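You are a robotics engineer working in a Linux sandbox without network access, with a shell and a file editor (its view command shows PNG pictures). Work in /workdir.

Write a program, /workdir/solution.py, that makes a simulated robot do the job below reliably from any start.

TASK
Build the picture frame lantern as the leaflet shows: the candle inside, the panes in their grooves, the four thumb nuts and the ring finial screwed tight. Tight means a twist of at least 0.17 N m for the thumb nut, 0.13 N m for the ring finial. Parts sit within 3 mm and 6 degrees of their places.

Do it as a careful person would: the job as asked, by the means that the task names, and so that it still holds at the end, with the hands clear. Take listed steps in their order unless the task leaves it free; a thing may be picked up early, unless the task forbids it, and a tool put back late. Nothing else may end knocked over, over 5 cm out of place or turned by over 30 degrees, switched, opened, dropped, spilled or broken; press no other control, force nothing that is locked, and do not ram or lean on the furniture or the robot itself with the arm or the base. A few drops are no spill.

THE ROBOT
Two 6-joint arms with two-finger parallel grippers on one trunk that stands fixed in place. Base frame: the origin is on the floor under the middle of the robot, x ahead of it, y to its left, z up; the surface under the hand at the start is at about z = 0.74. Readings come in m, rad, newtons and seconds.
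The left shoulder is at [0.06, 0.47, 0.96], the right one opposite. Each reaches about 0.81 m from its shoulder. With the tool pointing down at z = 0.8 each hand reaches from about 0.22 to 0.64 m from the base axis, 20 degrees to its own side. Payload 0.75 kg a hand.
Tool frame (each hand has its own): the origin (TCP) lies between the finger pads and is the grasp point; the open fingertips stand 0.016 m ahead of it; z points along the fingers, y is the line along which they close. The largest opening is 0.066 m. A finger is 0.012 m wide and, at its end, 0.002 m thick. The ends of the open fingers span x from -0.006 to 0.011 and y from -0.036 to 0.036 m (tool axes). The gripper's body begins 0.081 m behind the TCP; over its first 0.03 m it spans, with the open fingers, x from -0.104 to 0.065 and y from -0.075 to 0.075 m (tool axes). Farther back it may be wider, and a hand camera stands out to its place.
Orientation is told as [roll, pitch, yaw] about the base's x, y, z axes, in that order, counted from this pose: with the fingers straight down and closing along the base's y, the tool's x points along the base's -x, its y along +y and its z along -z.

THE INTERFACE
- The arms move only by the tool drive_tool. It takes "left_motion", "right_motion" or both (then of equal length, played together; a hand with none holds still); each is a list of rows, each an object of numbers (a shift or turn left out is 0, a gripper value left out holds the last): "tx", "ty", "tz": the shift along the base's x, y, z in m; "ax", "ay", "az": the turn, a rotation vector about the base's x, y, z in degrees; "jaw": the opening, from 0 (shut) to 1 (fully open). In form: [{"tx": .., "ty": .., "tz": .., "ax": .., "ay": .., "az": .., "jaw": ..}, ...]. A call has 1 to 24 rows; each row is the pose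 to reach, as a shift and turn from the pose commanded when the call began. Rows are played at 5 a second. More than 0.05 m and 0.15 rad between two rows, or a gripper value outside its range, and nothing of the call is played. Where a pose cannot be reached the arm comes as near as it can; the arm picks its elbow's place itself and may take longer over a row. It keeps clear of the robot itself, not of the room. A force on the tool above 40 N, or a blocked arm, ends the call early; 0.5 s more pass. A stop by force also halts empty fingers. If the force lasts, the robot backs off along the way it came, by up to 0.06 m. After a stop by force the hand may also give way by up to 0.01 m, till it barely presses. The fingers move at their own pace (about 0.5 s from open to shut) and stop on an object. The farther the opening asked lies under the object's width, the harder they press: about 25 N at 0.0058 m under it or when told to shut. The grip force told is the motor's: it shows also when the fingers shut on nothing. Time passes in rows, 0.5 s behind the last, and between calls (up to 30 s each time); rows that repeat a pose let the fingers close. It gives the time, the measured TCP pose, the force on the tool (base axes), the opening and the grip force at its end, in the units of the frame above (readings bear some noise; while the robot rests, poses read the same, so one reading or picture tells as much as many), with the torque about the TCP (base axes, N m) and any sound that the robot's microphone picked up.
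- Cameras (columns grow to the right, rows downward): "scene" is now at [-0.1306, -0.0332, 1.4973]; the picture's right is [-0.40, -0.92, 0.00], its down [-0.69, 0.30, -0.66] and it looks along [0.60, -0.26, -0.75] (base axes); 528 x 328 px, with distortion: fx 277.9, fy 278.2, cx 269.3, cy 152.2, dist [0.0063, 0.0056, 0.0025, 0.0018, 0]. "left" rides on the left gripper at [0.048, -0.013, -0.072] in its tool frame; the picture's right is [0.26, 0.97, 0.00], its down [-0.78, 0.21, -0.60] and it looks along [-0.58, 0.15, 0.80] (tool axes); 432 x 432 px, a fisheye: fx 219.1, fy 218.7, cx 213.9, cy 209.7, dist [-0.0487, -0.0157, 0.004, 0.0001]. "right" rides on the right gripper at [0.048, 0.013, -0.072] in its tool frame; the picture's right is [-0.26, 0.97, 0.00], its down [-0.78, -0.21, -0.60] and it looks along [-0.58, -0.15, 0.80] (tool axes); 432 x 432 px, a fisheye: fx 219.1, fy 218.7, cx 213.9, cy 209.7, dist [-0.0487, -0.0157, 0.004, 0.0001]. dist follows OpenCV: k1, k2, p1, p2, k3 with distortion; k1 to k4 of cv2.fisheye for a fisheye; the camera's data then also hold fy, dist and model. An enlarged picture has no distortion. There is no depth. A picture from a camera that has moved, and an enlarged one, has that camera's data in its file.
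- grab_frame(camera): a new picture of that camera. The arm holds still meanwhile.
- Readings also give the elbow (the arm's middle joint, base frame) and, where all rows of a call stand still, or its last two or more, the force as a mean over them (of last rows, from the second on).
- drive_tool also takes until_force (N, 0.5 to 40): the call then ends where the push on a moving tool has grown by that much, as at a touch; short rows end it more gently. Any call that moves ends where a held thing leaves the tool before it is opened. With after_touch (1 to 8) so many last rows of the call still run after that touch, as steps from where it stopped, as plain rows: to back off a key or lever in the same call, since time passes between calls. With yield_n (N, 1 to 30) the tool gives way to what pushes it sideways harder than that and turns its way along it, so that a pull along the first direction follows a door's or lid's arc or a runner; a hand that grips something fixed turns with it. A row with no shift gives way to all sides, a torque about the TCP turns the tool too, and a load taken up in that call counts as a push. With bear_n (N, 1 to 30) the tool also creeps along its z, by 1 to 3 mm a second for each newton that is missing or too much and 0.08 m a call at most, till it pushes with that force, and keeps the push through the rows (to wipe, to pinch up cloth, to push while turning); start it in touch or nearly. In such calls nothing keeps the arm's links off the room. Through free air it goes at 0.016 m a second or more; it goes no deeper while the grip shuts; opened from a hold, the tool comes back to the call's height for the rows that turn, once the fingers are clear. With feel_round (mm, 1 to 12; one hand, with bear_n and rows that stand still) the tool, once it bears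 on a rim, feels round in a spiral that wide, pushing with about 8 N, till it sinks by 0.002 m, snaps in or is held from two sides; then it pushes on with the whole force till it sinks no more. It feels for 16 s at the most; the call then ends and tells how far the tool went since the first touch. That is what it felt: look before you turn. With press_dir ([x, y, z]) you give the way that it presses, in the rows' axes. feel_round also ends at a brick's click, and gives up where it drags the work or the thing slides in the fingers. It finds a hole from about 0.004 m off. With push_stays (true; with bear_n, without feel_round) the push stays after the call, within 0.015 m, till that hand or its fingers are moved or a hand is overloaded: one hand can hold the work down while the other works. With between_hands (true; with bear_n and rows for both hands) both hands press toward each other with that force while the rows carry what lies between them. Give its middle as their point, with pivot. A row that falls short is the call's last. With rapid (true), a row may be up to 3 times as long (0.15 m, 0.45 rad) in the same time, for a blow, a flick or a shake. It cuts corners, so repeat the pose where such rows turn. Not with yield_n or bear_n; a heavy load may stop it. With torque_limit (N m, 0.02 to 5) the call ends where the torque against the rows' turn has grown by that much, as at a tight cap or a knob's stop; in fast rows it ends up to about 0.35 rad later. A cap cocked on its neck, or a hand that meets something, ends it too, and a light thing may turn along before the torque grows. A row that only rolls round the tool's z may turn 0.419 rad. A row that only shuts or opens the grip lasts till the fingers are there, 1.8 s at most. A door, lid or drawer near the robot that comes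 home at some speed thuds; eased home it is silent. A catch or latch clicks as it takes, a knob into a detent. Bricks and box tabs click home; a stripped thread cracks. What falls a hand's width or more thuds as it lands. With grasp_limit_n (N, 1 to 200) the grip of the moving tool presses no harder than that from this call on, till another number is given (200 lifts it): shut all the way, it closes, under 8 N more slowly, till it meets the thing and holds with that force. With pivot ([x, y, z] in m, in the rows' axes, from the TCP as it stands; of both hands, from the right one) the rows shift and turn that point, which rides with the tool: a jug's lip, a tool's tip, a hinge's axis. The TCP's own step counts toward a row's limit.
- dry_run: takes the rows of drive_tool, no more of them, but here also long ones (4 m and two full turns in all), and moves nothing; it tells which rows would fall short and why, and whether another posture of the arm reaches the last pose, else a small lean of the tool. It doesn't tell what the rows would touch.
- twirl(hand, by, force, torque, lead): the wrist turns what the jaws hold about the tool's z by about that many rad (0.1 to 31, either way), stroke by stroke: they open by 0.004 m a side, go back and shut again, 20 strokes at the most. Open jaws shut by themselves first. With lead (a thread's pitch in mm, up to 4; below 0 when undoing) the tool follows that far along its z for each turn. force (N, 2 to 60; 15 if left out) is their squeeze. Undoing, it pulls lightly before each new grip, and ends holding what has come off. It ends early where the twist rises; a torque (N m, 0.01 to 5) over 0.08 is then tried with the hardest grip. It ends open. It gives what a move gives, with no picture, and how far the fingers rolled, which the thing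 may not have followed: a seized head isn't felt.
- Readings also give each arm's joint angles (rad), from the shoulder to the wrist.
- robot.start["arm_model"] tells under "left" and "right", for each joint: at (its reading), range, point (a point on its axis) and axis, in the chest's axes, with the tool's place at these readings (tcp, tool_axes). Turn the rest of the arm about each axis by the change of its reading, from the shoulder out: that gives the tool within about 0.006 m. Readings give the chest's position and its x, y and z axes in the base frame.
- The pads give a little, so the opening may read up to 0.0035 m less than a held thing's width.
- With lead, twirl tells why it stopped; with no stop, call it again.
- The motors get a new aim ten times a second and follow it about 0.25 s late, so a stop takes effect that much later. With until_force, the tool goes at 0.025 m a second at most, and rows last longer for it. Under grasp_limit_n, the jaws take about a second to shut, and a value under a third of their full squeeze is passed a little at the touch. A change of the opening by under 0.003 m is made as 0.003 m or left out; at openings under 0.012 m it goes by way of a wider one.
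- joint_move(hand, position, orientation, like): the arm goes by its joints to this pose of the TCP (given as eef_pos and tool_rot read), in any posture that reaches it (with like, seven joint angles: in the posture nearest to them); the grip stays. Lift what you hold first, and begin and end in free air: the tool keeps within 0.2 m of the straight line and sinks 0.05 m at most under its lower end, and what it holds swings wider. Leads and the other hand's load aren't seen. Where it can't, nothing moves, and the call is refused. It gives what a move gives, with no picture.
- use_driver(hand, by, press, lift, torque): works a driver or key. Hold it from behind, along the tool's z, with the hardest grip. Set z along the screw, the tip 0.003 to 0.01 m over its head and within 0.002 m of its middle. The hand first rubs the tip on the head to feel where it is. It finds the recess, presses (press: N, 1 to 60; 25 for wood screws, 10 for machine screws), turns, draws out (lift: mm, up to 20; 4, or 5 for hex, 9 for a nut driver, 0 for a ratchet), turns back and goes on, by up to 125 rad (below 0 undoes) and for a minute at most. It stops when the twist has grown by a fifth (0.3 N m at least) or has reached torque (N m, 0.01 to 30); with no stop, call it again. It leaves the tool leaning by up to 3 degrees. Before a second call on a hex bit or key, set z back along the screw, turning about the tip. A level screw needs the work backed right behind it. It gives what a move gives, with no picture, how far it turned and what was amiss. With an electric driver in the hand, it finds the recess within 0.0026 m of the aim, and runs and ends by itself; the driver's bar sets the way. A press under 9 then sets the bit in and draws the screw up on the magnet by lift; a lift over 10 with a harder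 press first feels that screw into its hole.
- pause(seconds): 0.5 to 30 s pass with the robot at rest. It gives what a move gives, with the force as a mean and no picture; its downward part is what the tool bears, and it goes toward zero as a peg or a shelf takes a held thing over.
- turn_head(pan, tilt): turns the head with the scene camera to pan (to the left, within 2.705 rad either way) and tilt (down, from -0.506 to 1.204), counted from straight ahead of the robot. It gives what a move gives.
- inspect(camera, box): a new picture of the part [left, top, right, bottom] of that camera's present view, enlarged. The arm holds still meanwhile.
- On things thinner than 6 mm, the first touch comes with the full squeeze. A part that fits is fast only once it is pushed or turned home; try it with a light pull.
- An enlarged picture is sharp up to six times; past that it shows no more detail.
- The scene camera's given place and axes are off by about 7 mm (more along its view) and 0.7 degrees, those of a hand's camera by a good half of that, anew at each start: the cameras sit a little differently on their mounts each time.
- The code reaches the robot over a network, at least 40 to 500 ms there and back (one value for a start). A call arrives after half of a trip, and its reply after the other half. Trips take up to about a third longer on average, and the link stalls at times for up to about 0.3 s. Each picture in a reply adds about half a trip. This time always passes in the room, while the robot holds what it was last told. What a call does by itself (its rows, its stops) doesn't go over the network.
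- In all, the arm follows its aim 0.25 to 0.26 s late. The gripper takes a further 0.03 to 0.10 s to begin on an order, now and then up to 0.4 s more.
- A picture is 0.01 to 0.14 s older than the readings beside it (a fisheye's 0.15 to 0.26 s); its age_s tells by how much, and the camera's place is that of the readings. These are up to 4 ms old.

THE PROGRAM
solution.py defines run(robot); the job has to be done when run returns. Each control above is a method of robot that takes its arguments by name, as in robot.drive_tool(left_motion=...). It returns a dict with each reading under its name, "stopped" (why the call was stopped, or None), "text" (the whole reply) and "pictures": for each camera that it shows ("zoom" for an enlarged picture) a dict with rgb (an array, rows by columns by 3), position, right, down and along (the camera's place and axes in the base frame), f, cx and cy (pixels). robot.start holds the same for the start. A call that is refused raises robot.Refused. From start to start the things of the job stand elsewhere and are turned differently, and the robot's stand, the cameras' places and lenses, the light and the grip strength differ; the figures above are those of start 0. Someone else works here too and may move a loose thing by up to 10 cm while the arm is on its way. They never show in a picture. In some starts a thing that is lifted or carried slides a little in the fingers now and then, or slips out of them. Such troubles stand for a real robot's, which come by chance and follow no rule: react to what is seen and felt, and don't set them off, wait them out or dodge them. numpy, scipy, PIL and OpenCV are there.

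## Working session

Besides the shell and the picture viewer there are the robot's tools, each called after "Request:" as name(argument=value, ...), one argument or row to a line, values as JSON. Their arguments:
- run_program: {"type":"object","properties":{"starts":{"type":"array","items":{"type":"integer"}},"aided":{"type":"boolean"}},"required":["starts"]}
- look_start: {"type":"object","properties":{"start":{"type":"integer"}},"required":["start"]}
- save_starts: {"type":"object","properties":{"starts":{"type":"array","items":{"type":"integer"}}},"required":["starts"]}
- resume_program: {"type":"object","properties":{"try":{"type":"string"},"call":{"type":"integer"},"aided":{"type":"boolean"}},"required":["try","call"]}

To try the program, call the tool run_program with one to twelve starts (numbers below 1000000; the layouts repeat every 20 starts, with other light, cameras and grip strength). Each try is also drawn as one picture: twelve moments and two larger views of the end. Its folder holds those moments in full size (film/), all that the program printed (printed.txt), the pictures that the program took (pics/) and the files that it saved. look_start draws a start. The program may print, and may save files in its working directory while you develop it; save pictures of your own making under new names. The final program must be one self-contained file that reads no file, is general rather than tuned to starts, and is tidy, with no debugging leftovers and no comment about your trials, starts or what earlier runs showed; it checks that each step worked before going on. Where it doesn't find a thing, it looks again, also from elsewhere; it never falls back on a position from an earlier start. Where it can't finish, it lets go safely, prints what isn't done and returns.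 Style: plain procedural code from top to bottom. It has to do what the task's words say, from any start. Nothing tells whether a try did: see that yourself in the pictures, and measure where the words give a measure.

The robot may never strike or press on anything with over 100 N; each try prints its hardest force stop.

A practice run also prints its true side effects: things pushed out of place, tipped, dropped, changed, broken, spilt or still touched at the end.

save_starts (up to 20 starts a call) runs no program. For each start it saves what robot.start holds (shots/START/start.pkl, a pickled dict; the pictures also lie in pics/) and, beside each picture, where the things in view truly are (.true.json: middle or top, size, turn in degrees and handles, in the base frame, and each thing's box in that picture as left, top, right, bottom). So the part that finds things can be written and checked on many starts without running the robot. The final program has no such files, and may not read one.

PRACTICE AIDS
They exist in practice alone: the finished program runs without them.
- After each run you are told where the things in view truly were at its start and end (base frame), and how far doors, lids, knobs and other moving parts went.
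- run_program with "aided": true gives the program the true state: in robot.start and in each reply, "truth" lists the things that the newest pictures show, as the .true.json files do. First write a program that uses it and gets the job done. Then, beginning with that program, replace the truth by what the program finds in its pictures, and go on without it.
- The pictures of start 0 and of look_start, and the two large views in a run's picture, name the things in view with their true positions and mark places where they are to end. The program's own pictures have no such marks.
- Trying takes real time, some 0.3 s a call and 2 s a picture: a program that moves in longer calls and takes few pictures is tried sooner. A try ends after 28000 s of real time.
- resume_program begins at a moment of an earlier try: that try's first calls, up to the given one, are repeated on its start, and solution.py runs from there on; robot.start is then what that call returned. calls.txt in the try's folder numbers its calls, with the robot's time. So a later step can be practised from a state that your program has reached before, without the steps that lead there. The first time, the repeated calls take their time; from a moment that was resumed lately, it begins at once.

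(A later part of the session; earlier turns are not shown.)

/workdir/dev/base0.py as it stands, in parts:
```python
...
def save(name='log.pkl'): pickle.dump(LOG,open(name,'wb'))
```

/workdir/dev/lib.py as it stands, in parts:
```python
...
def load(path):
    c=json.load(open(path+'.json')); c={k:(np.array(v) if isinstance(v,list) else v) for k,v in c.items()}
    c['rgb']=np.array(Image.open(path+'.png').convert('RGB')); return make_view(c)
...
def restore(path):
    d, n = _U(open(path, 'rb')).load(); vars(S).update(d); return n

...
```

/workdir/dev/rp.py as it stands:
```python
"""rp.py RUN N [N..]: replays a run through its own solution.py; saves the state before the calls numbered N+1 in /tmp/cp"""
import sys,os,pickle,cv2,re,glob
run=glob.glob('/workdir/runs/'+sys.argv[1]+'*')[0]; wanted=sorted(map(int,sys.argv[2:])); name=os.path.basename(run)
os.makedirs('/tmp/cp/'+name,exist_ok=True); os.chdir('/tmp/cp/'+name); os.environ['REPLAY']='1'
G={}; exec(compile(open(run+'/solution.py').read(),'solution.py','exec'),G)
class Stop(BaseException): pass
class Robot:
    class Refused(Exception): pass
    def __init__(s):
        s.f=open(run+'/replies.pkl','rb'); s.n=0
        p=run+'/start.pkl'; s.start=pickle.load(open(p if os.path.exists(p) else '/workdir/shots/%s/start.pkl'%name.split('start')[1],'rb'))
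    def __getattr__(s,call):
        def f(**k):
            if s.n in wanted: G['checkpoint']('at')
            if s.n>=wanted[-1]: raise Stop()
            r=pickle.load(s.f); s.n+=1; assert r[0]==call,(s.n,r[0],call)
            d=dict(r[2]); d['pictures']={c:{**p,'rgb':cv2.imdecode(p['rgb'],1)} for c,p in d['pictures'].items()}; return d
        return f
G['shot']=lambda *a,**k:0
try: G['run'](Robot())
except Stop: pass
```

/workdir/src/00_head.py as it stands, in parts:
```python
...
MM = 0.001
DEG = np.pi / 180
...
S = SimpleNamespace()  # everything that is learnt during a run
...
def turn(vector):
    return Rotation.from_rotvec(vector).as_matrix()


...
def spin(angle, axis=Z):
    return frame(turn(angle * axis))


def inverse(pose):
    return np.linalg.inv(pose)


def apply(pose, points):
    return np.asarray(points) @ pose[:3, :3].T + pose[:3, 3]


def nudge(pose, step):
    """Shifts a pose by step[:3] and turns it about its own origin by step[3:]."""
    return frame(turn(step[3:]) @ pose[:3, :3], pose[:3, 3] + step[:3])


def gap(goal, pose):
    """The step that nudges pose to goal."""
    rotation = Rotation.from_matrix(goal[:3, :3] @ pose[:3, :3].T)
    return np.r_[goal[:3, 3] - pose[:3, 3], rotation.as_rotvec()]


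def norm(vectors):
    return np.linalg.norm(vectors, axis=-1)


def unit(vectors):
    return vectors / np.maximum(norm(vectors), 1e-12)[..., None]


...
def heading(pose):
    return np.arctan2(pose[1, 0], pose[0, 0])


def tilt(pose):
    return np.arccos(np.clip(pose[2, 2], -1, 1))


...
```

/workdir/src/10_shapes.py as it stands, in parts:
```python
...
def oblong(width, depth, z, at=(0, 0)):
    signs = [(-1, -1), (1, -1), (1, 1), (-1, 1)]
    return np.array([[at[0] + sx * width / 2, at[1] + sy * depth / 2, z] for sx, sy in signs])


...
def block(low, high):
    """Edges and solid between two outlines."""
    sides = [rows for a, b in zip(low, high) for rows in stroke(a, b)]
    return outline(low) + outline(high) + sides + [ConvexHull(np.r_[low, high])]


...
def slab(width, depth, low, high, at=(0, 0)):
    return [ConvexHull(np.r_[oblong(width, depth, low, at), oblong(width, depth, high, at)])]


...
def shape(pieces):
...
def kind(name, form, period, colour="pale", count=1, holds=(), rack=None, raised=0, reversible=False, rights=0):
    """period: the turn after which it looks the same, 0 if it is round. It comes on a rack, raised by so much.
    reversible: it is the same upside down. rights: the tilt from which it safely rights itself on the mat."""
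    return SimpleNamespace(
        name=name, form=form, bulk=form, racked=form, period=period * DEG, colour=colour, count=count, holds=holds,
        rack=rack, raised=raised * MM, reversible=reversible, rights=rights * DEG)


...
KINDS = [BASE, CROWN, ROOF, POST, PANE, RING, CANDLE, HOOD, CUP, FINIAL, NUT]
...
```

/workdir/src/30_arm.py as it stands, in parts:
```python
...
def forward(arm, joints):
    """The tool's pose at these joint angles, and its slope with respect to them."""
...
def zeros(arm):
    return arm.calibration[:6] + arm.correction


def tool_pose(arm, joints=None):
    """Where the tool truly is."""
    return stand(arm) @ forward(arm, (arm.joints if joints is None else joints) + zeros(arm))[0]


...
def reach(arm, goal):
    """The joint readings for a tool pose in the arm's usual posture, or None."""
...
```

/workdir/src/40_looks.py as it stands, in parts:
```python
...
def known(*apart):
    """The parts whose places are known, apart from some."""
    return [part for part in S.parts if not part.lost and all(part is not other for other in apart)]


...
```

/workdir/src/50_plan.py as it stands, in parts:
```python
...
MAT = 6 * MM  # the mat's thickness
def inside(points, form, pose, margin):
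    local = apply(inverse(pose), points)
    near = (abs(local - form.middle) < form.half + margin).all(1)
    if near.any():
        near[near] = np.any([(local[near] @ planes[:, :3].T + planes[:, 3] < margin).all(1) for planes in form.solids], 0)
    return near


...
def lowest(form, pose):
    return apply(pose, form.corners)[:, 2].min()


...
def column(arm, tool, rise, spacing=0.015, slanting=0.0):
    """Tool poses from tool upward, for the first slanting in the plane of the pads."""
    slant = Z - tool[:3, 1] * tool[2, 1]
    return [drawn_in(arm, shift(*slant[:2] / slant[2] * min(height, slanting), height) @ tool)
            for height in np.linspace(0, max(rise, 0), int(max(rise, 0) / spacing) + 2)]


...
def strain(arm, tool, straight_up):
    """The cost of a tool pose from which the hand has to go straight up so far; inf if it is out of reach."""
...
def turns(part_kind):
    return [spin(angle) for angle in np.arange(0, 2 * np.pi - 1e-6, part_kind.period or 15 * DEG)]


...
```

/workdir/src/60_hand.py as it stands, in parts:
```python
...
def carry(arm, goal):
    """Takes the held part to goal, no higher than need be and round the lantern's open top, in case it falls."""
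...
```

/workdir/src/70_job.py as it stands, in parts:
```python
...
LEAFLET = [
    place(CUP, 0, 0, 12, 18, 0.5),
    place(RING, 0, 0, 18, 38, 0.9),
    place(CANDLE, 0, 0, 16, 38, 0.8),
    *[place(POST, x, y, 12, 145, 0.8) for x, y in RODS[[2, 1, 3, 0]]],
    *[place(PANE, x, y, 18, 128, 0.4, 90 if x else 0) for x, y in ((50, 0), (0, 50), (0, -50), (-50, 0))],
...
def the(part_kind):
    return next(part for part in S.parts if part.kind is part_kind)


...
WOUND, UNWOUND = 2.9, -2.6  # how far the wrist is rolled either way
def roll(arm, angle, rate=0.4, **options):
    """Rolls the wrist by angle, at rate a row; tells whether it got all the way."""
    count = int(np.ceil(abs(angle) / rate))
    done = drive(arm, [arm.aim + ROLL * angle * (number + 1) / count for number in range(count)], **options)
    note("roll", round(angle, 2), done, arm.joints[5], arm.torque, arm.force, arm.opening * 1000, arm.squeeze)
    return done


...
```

View /workdir/runs/038_start55/film.png

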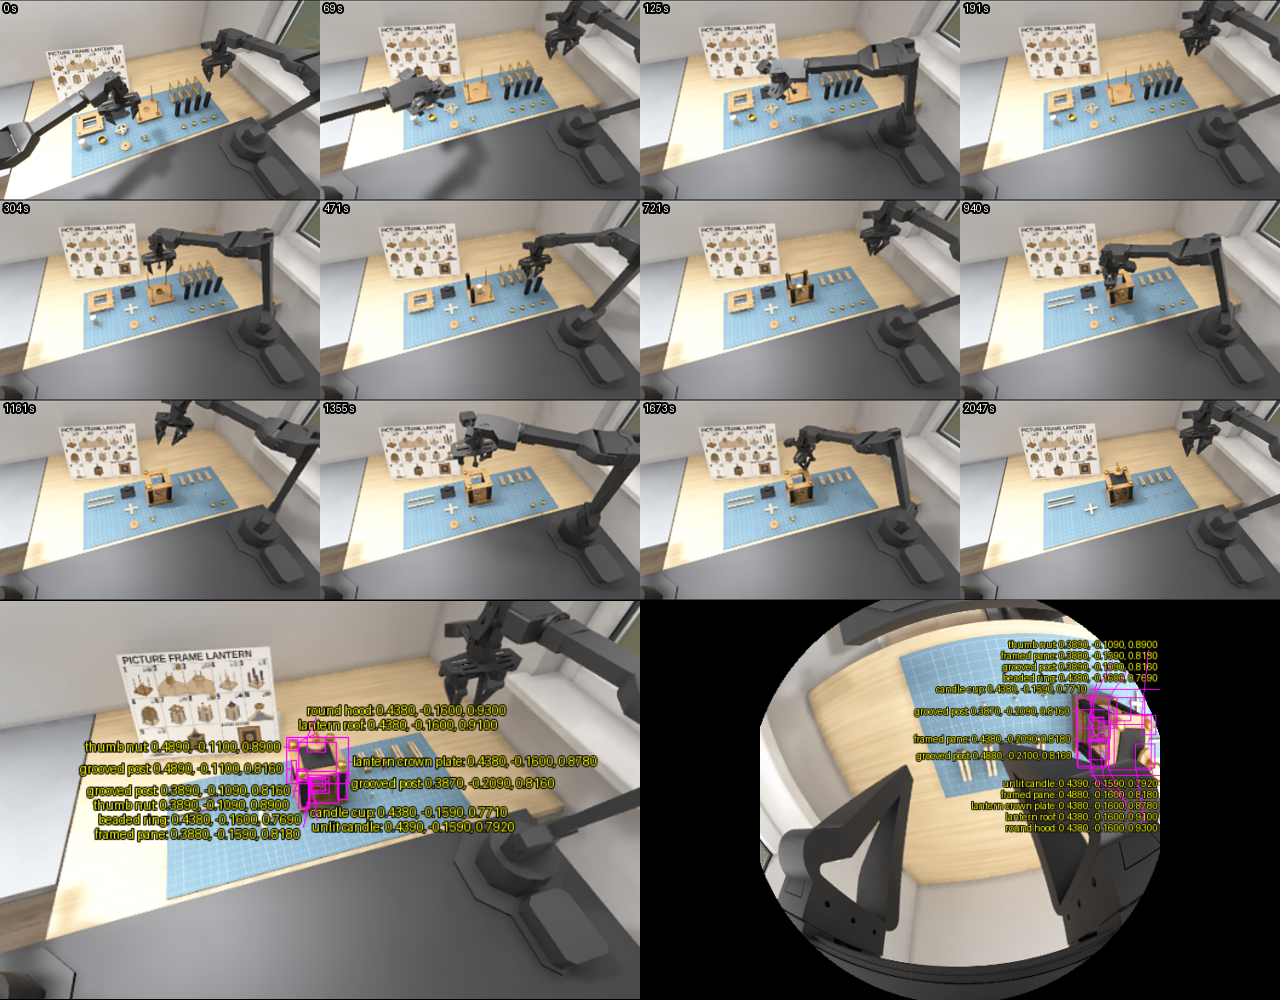

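```bash
cd /workdir; cat > dev/drop.py <<'EOF'
"""offline rigid-body drops among the known parts"""
from lib import *
import lib
H=1.5e-3; LOW=np.array([0.16,-0.70,0.73]); HIGH=np.array([0.70,0.40,0.96]); RAD=1.4e-3
def world(parts):
    dims=((HIGH-LOW)/H).astype(int); ids=np.zeros(dims,np.int16); dist=np.full(dims,127,np.int8); planes=[np.array([0,0,1,10.])]
    g=S.grid[2,3]; x0=S.mat[:,0].min(); x1=S.mat[:,0].max()
    mat=shape(block(S.mat/MM,(S.mat-0.016*Z)/MM))
    table=shape(slab(1000,2000,(g-0.03)*1000,(g-MAT)*1000,((x0-0.008)*1000+500,0)))
    lo=oblong(20,330,740,((x1+0.045)*1000,0)); board=shape([ConvexHull(np.r_[lo,lo+[35,0,230]])])
    for form,pose in [(p.kind.bulk,p.pose) for p in parts]+[(mat,np.eye(4)),(table,np.eye(4)),(board,np.eye(4))]:
        for hull,pl in zip(form.hulls,form.solids):
            n=pl[:,:3]@pose[:3,:3].T; w=np.c_[n,pl[:,3]-n@pose[:3,3]]; c=apply(pose,hull)
            a=np.maximum(((c.min(0)-0.009-LOW)/H).astype(int),0); b=np.minimum(((c.max(0)+0.009-LOW)/H).astype(int)+1,dims)
            if (b<=a).any(): continue
            ax=[(LOW[k]+(np.arange(a[k],b[k])+0.5)*H).astype(np.float32) for k in range(3)]
            best=np.full(b-a,-9,np.float32); arg=np.zeros(b-a,np.int16)
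            for i,q in enumerate(w.astype(np.float32)):
                d=q[0]*ax[0][:,None,None]+q[1]*ax[1][None,:,None]+(q[2]*ax[2]+q[3])[None,None]; m=d>best; best[m]=d[m]; arg[m]=i
            sl=tuple(slice(*ab) for ab in zip(a,b)); d=(best/1e-4).clip(-127,127).astype(np.int8); m=d<dist[sl]
            dist[sl][m]=d[m]; ids[sl][m]=arg[m]+len(planes); planes+=list(w)
    return ids,dist,np.array(planes)
def body(kind):
    pts=[]; vs=[]
    for h in kind.bulk.hulls:
        c=(h.min(0)+h.max(0))/2; half=np.ptp(h,axis=0)/2; s=np.maximum(half-RAD,1e-5)/half; hh=ConvexHull(h); v=c+(h-c)*s; vs.append(v[hh.vertices])
        for t in v[hh.simplices]:
            k=int(norm(t-np.roll(t,1,0)).max()/2e-3)+1; u,w=np.meshgrid(*[np.linspace(0,1,k+1)]*2); m=u+w<=1+1e-9
            pts.append(t[0]+u[m][:,None]*(t[1]-t[0])+w[m][:,None]*(t[2]-t[0]))
    pts=np.concatenate(pts); pts=pts[np.unique((pts/4e-3).round(),axis=0,return_index=True)[1]]
    f=kind.bulk; r=np.random.default_rng(0).uniform(-1,1,(40000,3))*f.half+f.middle; r=r[inside(r,f,np.eye(4),0)]
    com=r.mean(0); r-=com; I=np.eye(3)*(r*r).sum(1).mean()-r.T@r/len(r)
    return np.r_[np.concatenate(vs),pts]-com,com,np.linalg.inv(I)
def drop(kind,poses,vel,env,mu=0.6,T=2.5,seed=0):
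    ids,dist,planes=env; pts,com,Iinv=body(kind); N=len(poses); rng=np.random.default_rng(seed); dt=1e-3
    R=poses[:,:3,:3].copy(); p=poses[:,:3,3]+R@com; v=vel+rng.normal(size=(N,3))*0.02; w=rng.normal(size=(N,3))*0.7
    still=np.zeros(N,int); awake=np.ones(N,bool); dims=np.array(ids.shape)
    def cell(P): return tuple(((P-LOW)/H).astype(int).clip(0,dims-1).T)
    for it in range(int(T/dt)):
        if it%3==0:
            awake&=(still<150)&(p[:,2]>0.70); A=np.flatnonzero(awake)
            if not len(A): break
            P=pts@R[A].transpose(0,2,1)+p[A,None]; speed=norm(v[A])+norm(w[A])*kind.bulk.radius
            near=dist[cell(P.reshape(-1,3))].reshape(len(A),-1)*1e-4<(RAD+1.6e-3+3*dt*speed)[:,None]; near&=P[...,2]>LOW[2]
            b0,k0=np.nonzero(near); b0=A[b0]
        v[A,2]-=9.81*dt; r=np.einsum('nij,nj->ni',R[b0],pts[k0]); P=r+p[b0]; pl=planes[ids[cell(P)]]; n=pl[:,:3]; g=(n*P).sum(1)+pl[:,3]-RAD
        want=np.where(g>0,-g/dt,np.minimum(-0.1*g/dt,0.02)); m=((v[b0]+np.cross(w[b0],r))*n).sum(1)<want+0.01+0.2*norm(v[b0])
        m=np.flatnonzero(m); cnt=np.bincount(b0[m],minlength=N); m=m[(rng.random(len(m))*cnt[b0[m]]<24)|(k0[m]<8)]
        b,r,n,want=b0[m],r[m],n[m],want[m]
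        if len(b):
            Iw=R@Iinv@R.transpose(0,2,1); Ib=Iw[b]; rn=np.cross(r,n); kn=1+np.einsum('ni,nij,nj->n',rn,Ib,rn); J=np.zeros((len(b),3))
            for _ in range(6):
                u=v[b]+np.cross(w[b],r); un=(u*n).sum(1); ut=u-un[:,None]*n; rt=np.cross(r,unit(ut)); kt=1+np.einsum('ni,nij,nj->n',rt,Ib,rt)
                jn=(J*n).sum(1); act=(un<want)|(jn>0); share=1/np.maximum(np.bincount(b,act,N)[b]*0.75,1)
                jt=J-jn[:,None]*n-ut*(share/kt)[:,None]; jn=np.maximum(jn+(want-un)*share/kn,0)
                jt*=np.minimum(1,mu*jn/np.maximum(norm(jt),1e-12))[:,None]; d=jn[:,None]*n+jt-J; J+=d
                tq=np.cross(r,d); v+=np.stack([np.bincount(b,d[:,k],N) for k in range(3)],1)
                w+=np.einsum('nij,nj->ni',Iw,np.stack([np.bincount(b,tq[:,k],N) for k in range(3)],1))
            touch=np.unique(b); w[touch]*=0.999
        p[A]+=v[A]*dt; R[A]=turn(w[A]*dt)@R[A]
        still[A]=np.where(norm(v[A])+norm(w[A])*kind.bulk.radius<0.012,still[A]+1,0)
    out=np.tile(np.eye(4),(N,1,1)); out[:,:3,:3]=R; out[:,:3,3]=p-R@com
    return out
def state(i,run='038_start56'):
    """the state at the start of step i's carry; gives step, part, path of part poses"""
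    path=sorted(glob.glob(f'/workdir/runs/{run}/cp_*fetched*'))[i]; restore(path)
    for st,p in zip(LEAFLET,S._steps): st.part=p
    step=LEAFLET[i]; arm=S.builder; part=arm.held; step.support=the(step.on); target=step.support.pose@step.pose
    for a in S.arms:
        for one in KINDS: pass
    target=min([target@t for t in turns(part.kind)],key=lambda t:strain(arm,t@arm.grip,0.03))
    if step.twist: target=target@spin(reach(arm,target@arm.grip)[5]-UNWOUND)
    rec=[]; keep=lib.move,lib.note,lib.check_hold; lib.move=lambda arm,path,*a,**k: rec.extend([arm.joints,*path]); lib.note=lib.check_hold=lambda *a:0
    carry(arm,column(arm,target@arm.grip,step.entry+0.025)[-1]); lib.move,lib.note,lib.check_hold=keep
    P=np.array([tool_pose(arm,j)@inverse(arm.grip) for j in rec]); arm.held=None
    return step,part,P
def along(P,N,seed=0):
    st=np.array([gap(b,a) for a,b in zip(P,P[1:])]); dur=np.maximum(norm(st[:,:3])/0.03,norm(st[:,3:])/0.1)+1e-9; t=np.r_[0,np.cumsum(dur)]
    u=np.sort(np.random.default_rng(seed).uniform(0,t[-1],N)); k=np.searchsorted(t,u)-1
    return np.array([nudge(P[i],st[i]*(x-t[i])/dur[i]) for i,x in zip(k,u)]),st[k,:3]/dur[k,None]/0.2*0.8,u/t[-1]
if __name__=='__main__':
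    out={}
    for i in map(int,sys.argv[2:]):
        t=time.time(); step,part,P=state(i); env=world(known(part)); poses,vel,u=along(P,40)
        end=drop(part.kind,poses,vel,env); out[i]=(end,u)
        mid=np.array([apply(e,part.kind.form.middle) for e in end]); tl=np.array([tilt(e)/DEG for e in end]); low=np.array([lowest(part.kind.form,e) for e in end])-S.grid[2,3]
        print(i,part.kind.name,round(time.time()-t),'s  off',(mid[:,2]<0.72).sum(),'upright',(tl<3).sum(),'inverted',(tl>177).sum(),'side',(abs(tl-90)<3).sum(),'raised',(low>0.003).sum(),flush=True)
        pickle.dump(out[i],open(f'/tmp/drops/{sys.argv[1]}_{i}.pkl','wb'))
EOF
mkdir -p /tmp/drops; cd dev; export OMP_NUM_THREADS=1; (python3 drop.py a 0 1 2 3 4 5 6 12 13 > /tmp/a1.txt 2>&1 &) ; timeout 550 python3 drop.py a 7 8 9 10 11 14 15 16 17 18; cat /tmp/a1.txt
```

```text
7 pane 4 s  off 0 upright 1 inverted 0 side 4 raised 15
8 pane 4 s  off 0 upright 2 inverted 0 side 13 raised 18
9 pane 4 s  off 0 upright 0 inverted 0 side 20 raised 20
10 pane 4 s  off 0 upright 1 inverted 0 side 13 raised 12
11 crown plate 3 s  off 0 upright 16 inverted 0 side 0 raised 22
14 thumb nut 3 s  off 0 upright 34 inverted 4 side 2 raised 1
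15 thumb nut 3 s  off 0 upright 35 inverted 2 side 3 raised 0
16 roof 2 s  off 0 upright 19 inverted 0 side 0 raised 10
17 hood 3 s  off 0 upright 22 inverted 7 side 1 raised 12
18 ring finial 5 s  off 0 upright 10 inverted 0 side 2 raised 11
0 candle cup 3 s  off 0 upright 34 inverted 2 side 4 raised 21
1 beaded ring 2 s  off 0 upright 10 inverted 1 side 0 raised 29
2 candle 4 s  off 2 upright 13 inverted 1 side 17 raised 14
3 post 3 s  off 0 upright 5 inverted 0 side 25 raised 4
4 post 3 s  off 0 upright 6 inverted 0 side 21 raised 8
5 post 4 s  off 0 upright 8 inverted 0 side 21 raised 1
6 post 4 s  off 0 upright 9 inverted 0 side 23 raised 3
12 thumb nut 3 s  off 0 upright 37 inverted 0 side 3 raised 3
13 thumb nut 3 s  off 0 upright 25 inverted 3 side 8 raised 11
```

```bash
cd /workdir; cat > dev/dv.py <<'EOF'
from drop import *
def topview(parts,items,box=(0.2,0.66,-0.58,0.28),k=900,title=''):
    im=np.full((int((box[1]-box[0])*k),int((box[3]-box[2])*k),3),255,np.uint8)
    px=lambda p:np.c_[(box[3]-p[:,1])*k,(box[1]-p[:,0])*k].astype(np.int32)
    cv2.fillPoly(im,[px(S.mat)],(225,235,250))
    for p in parts:
        for h in p.kind.bulk.hulls: cv2.fillConvexPoly(im,cv2.convexHull(px(apply(p.pose,h))),[int(200-1100*(apply(p.pose,h)[:,2].max()-0.746))]*3)
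    for form,pose,col in items:
        cv2.polylines(im,[cv2.convexHull(px(apply(pose,form.corners)))],True,col,1,cv2.LINE_AA)
    cv2.putText(im,title,(5,15),0,0.5,(0,0,0)); return im
def colour(kind,e):
    t=tilt(e)/DEG; low=lowest(kind.form,e)-S.grid[2,3]
    return (0,160,0) if t<3 else (0,0,255) if (abs(t-90)<3 or t>177) and low<0.003 else (255,0,0)
if __name__=='__main__':
    ims=[]
    for i in map(int,sys.argv[2:]):
        step,part,P=state(i); end,u=pickle.load(open(f'/tmp/drops/{sys.argv[1]}_{i}.pkl','rb'))
        ims.append(topview(known(part),[(part.kind.form,e,colour(part.kind,e)) for e in end],title=f'{i} {part.kind.name}',k=700))
    while len(ims)%2: ims.append(ims[0]*0)
    Image.fromarray(np.concatenate([np.concatenate(ims[i:i+2],1) for i in range(0,len(ims),2)])).save('/tmp/dv.png')
EOF
cd dev; python3 dv.py a 7 8 9 10 3 6 2 11
```

```text
(no output)
```

View /tmp/dv.png

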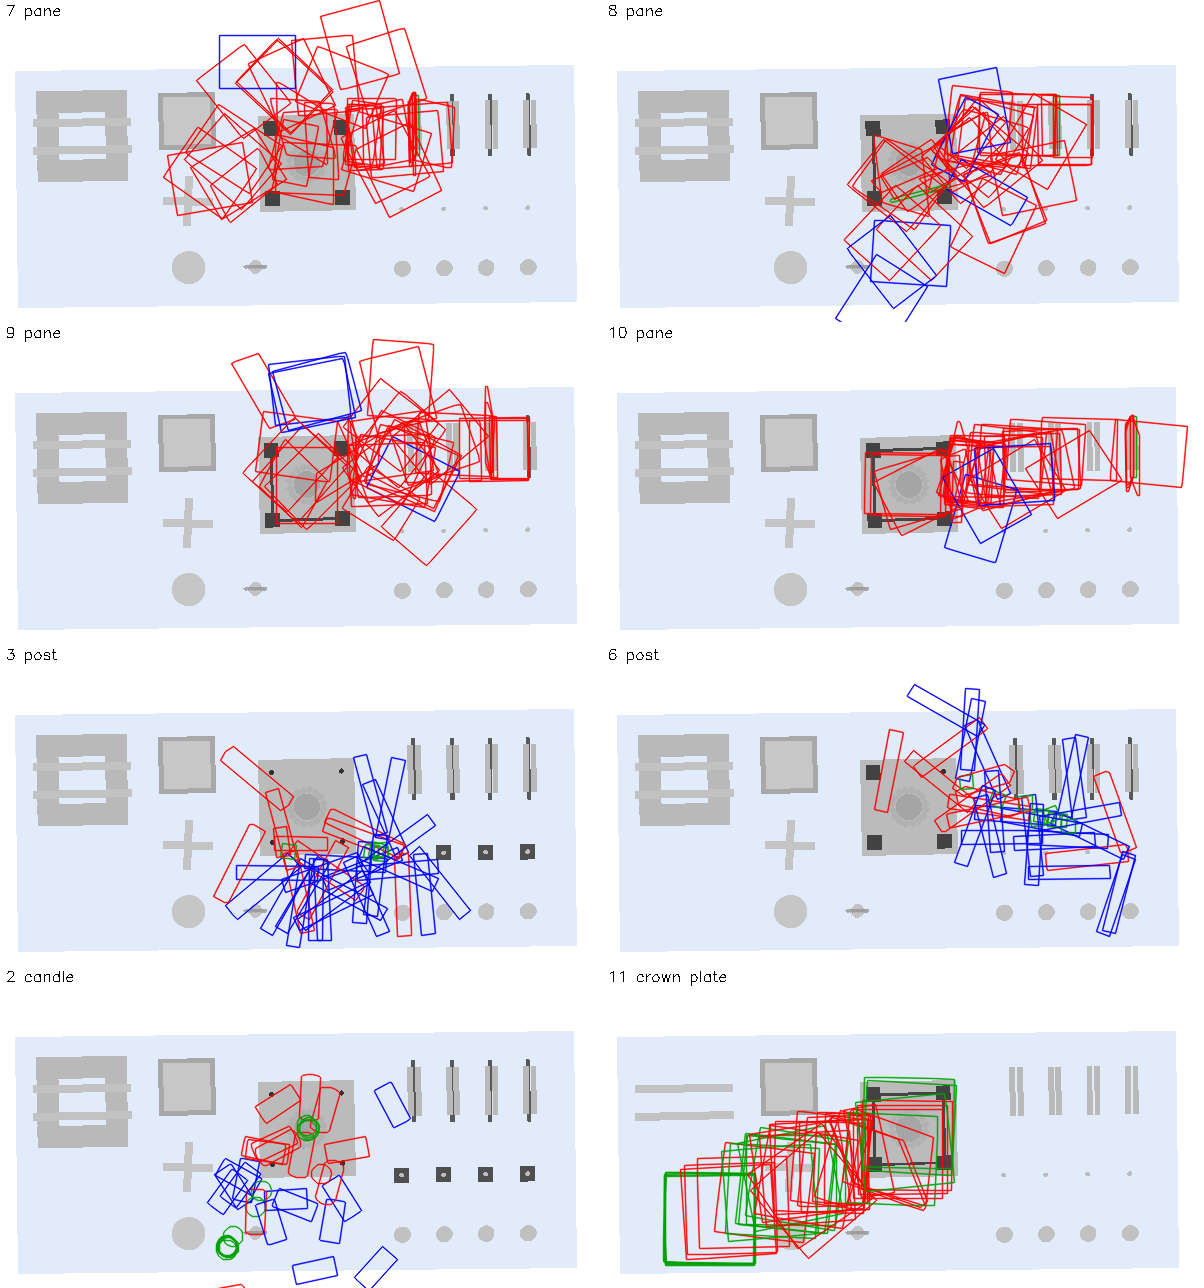

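```bash
cd /workdir/dev; cp -r ../src ../src_old_0500; cat > /tmp/q.py <<'EOF'
from lib import *
restore('/workdir/runs/038_start56/cp_0222_fetched.pkl')
np.set_printoptions(precision=4)
for arm in S.arms:
    print(arm.name,'at',arm.at,'\nlimits',arm.limits.T,'\npivots\n',arm.pivots,'\naxes\n',arm.axes,'\nend',arm.end[:3,3], 'cal',arm.calibration)
    print(norm(np.diff(np.r_[arm.pivots,arm.end[None,:3,3]],axis=0)))
    for j in ([0,0,0,0,0,0],[0,0.4,1.3,0,1.4,0],[0,0.4,1.3,0.5,1.4,0.]): print(forward(arm,np.array(j,float))[0][:3])
print(S.mat,S.grid)
for p in S.parts: print(p.kind.name,p.pose[:3,3],round(heading(p.pose)/DEG,1),p.built)
EOF
PYTHONPATH=. python3 /tmp/q.py; grep -h "PLAN\|RELAY" ../runs/038_start56/log.txt | cut -c1-150
```

```text
[91 204s] RELAY candle cup left [ 0.26 -0.04  0.74] 0.03 False True False 0.31 0.0
[111 244s] PLAN candle cup 0.08 -14.16 1.19 0.0
[135 280s] PLAN beaded ring 1.07 11.84 1.23 5.0
[171 321s] RELAY candle left [ 0.26 -0.04  0.74] 0.04 False True False 0.35 0.0
[190 360s] PLAN candle 0.01 0.54 1.24 0.0
[214 395s] PLAN post 0.04 0.26 1.25 0.0
[241 434s] PLAN post 2.47 0.25 1.27 10.0
[269 478s] PLAN post 0.05 0.85 1.26 0.0
[299 525s] PLAN post 0.04 0.27 1.15 0.0
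[326 566s] PLAN pane 0.64 0.61 1.18 0.0
[352 602s] PLAN pane 0.59 0.49 -88.84 0.0
[379 642s] PLAN pane 1.95 0.39 -88.8 0.0
[409 686s] PLAN pane 0.09 0.32 1.34 0.0
[448 734s] RELAY crown plate left [0.3  0.13 0.74] 0.02 False True False 0.09 0.0
[467 773s] PLAN crown plate 4.36 0.3 1.23 5.0
[492 811s] PLAN thumb nut 0.02 0.01 1.29 0.0
[566 941s] PLAN thumb nut 1.7 0.01 1.62 0.0
[660 1098s] PLAN thumb nut 0.01 0.01 0.64 0.0
[745 1247s] PLAN thumb nut 0.02 0.02 -1.44 0.0
[836 1396s] PLAN roof 8.18 0.67 -1.7 30.0
[864 1443s] PLAN hood 0.02 -0.0 -1.66 0.0
[888 1477s] PLAN ring finial 0.49 -89.55 -1.33 0.0Traceback (most recent call last):
  File "/tmp/q.py", line 1, in <module>
    from lib import *
  File "/workdir/dev/lib.py", line 5, in <module>
    exec(compile(open(f).read(),f,'exec'))
    ~~~~^^^^^^^^^^^^^^^^^^^^^^^^^^^^^^^^^^
  File "/workdir/src/00_head.py", line 11, in <module>
    import cv2
ModuleNotFoundError: No module named 'cv2'
```

```bash
cd /workdir/dev; echo $PYTHONPATH; cp /tmp/q.py q.py; python3 q.py
```

```text
left at [1.0172 0.8423 0.5845 0.001  1.738  1.0097] 
limits [[-3.0543 -1.8151  0.0349 -3.0543 -1.8326 -3.0543]
 [ 3.0543  1.2217  3.1067  3.0543  2.1991  3.0543]] 
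pivots
 [[ 0.0601  0.4701  0.912 ]
 [ 0.0601  0.4701  0.9601]
 [ 0.1986  0.246   1.1154]
 [ 0.3027  0.0776  1.1441]
 [ 0.3547 -0.0066  1.1584]
 [ 0.3534 -0.0046  1.0537]] 
axes
 [[ 0.      0.     -1.    ]
 [ 0.8507  0.5257  0.    ]
 [ 0.8507  0.5257  0.    ]
 [-0.5203  0.8418 -0.1434]
 [ 0.8507  0.5256 -0.001 ]
 [ 0.0131 -0.0193  0.9997]] 
end [ 0.3522 -0.0027  0.9587] cal [-0.0141 -0.0006 -0.007   0.0125  0.0405  0.0396 -0.      0.0013  0.0054 -0.0083  0.001  -0.0018 -0.0137 -0.005  -0.0048 -0.0055  0.0051  0.002 ]
[0.0481 0.3058 0.2    0.1    0.1047 0.095 ]
[[ 1.      0.0009 -0.0007  0.1196]
 [-0.0009  1.      0.      0.4702]
 [ 0.0007 -0.      1.      1.7599]]
[[-0.9991 -0.0009  0.0423  0.5376]
 [-0.0009  1.      0.      0.4702]
 [-0.0423  0.     -0.9991  0.9749]]
[[-0.9964 -0.0627  0.0579  0.5407]
 [-0.0826  0.8775 -0.4724  0.3758]
 [-0.0212 -0.4754 -0.8795  0.9988]]
right at [ 0.4255 -0.2065  1.7788  0.0003  1.5882  0.4246] 
limits [[-3.0543 -1.8151  0.0349 -3.0543 -1.8326 -3.0543]
 [ 3.0543  1.2217  3.1067  3.0543  2.1991  3.0543]] 
pivots
 [[ 0.0601 -0.4699  0.9121]
 [ 0.0601 -0.4699  0.9601]
 [ 0.0572 -0.4712  1.2659]
 [ 0.2393 -0.3887  1.2656]
 [ 0.3304 -0.3474  1.2655]
 [ 0.3286 -0.3482  1.1608]] 
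axes
 [[ 0.      0.      1.    ]
 [-0.4129  0.9108  0.    ]
 [-0.4129  0.9108  0.    ]
 [ 0.9108  0.4129 -0.0015]
 [-0.4129  0.9108  0.0004]
 [-0.0175 -0.0075 -0.9998]] 
end [ 0.327  -0.3489  1.0658] cal [ 0.0204 -0.0028  0.0006 -0.0305 -0.0004 -0.0236  0.0073 -0.0001 -0.0057  0.0022 -0.0044 -0.0005 -0.0068 -0.0007 -0.0078 -0.0018  0.0017  0.0006]
[0.048  0.3058 0.1999 0.1    0.1047 0.095 ]
[[ 1.     -0.001  -0.0008  0.1195]
 [ 0.001   1.     -0.     -0.4699]
 [ 0.0008  0.      1.      1.7597]]
[[-0.9991  0.0007  0.0424  0.5376]
 [ 0.0007  1.      0.     -0.4699]
 [-0.0424  0.0001 -0.9991  0.975 ]]
[[-0.9964  0.0625  0.0579  0.5407]
 [ 0.0825  0.8775  0.4724 -0.3755]
 [-0.0212  0.4755 -0.8795  0.9989]]
[[ 0.2206  0.2534  0.7393]
 [ 0.2299 -0.5431  0.7393]
 [ 0.5667 -0.5392  0.7393]
 [ 0.5574  0.2574  0.7393]] [[ 0.9999 -0.0114  0.     -0.0074]
 [ 0.0114  0.9999  0.     -0.0081]
 [ 0.      0.      1.      0.7393]
 [ 0.      0.      0.      1.    ]]
base [ 0.4274 -0.1584  0.7391] 91.2 True
crown plate [0.4658 0.1624 0.7513] 0.7 False
roof [0.4874 0.0127 0.7393] 0.6 False
post [ 0.3625 -0.4138  0.7392] 0.8 False
post [ 0.3632 -0.4738  0.7393] 0.3 False
post [ 0.3617 -0.3538  0.7393] 0.2 False
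post [ 0.3611 -0.2936  0.7394] 0.4 False
pane [ 0.4817 -0.4758  0.7393] 0.3 False
pane [ 0.4813 -0.4211  0.7392] -179.6 False
pane [ 0.4816 -0.367   0.7392] -179.5 False
pane [ 0.4811 -0.3119  0.7392] -179.4 False
beaded ring [ 0.4274 -0.1584  0.7571] 1.2 True
candle [ 0.4274 -0.1584  0.7551] 1.2 True
hood [0.2778 0.0104 0.7393] -0.0 False
candle cup [ 0.4274 -0.1584  0.7511] 1.2 True
ring finial [ 0.2787 -0.0846  0.7393] 90.5 False
thumb nut [ 0.2776 -0.4147  0.7392] 0.0 False
thumb nut [ 0.2781 -0.4747  0.7393] 0.0 False
thumb nut [ 0.276  -0.2948  0.7393] 0.0 False
thumb nut [ 0.2768 -0.3548  0.7393] 0.0 False
pair of bars [0.4656 0.1624 0.7393] 0.7 False
peg [ 0.3625 -0.4138  0.7393] 0.8 False
peg [ 0.3632 -0.4738  0.7393] 0.3 False
peg [ 0.3617 -0.3538  0.7393] 0.2 False
peg [ 0.3611 -0.2938  0.7393] 0.3 False
pane holder [ 0.483  -0.4771  0.7393] 0.5 False
pane holder [ 0.4822 -0.4222  0.7393] -179.5 False
pane holder [ 0.4813 -0.3672  0.7393] -179.1 False
pane holder [ 0.4807 -0.3121  0.7393] -179.2 False
cross [0.3724 0.0114 0.7393] 88.7 False
```

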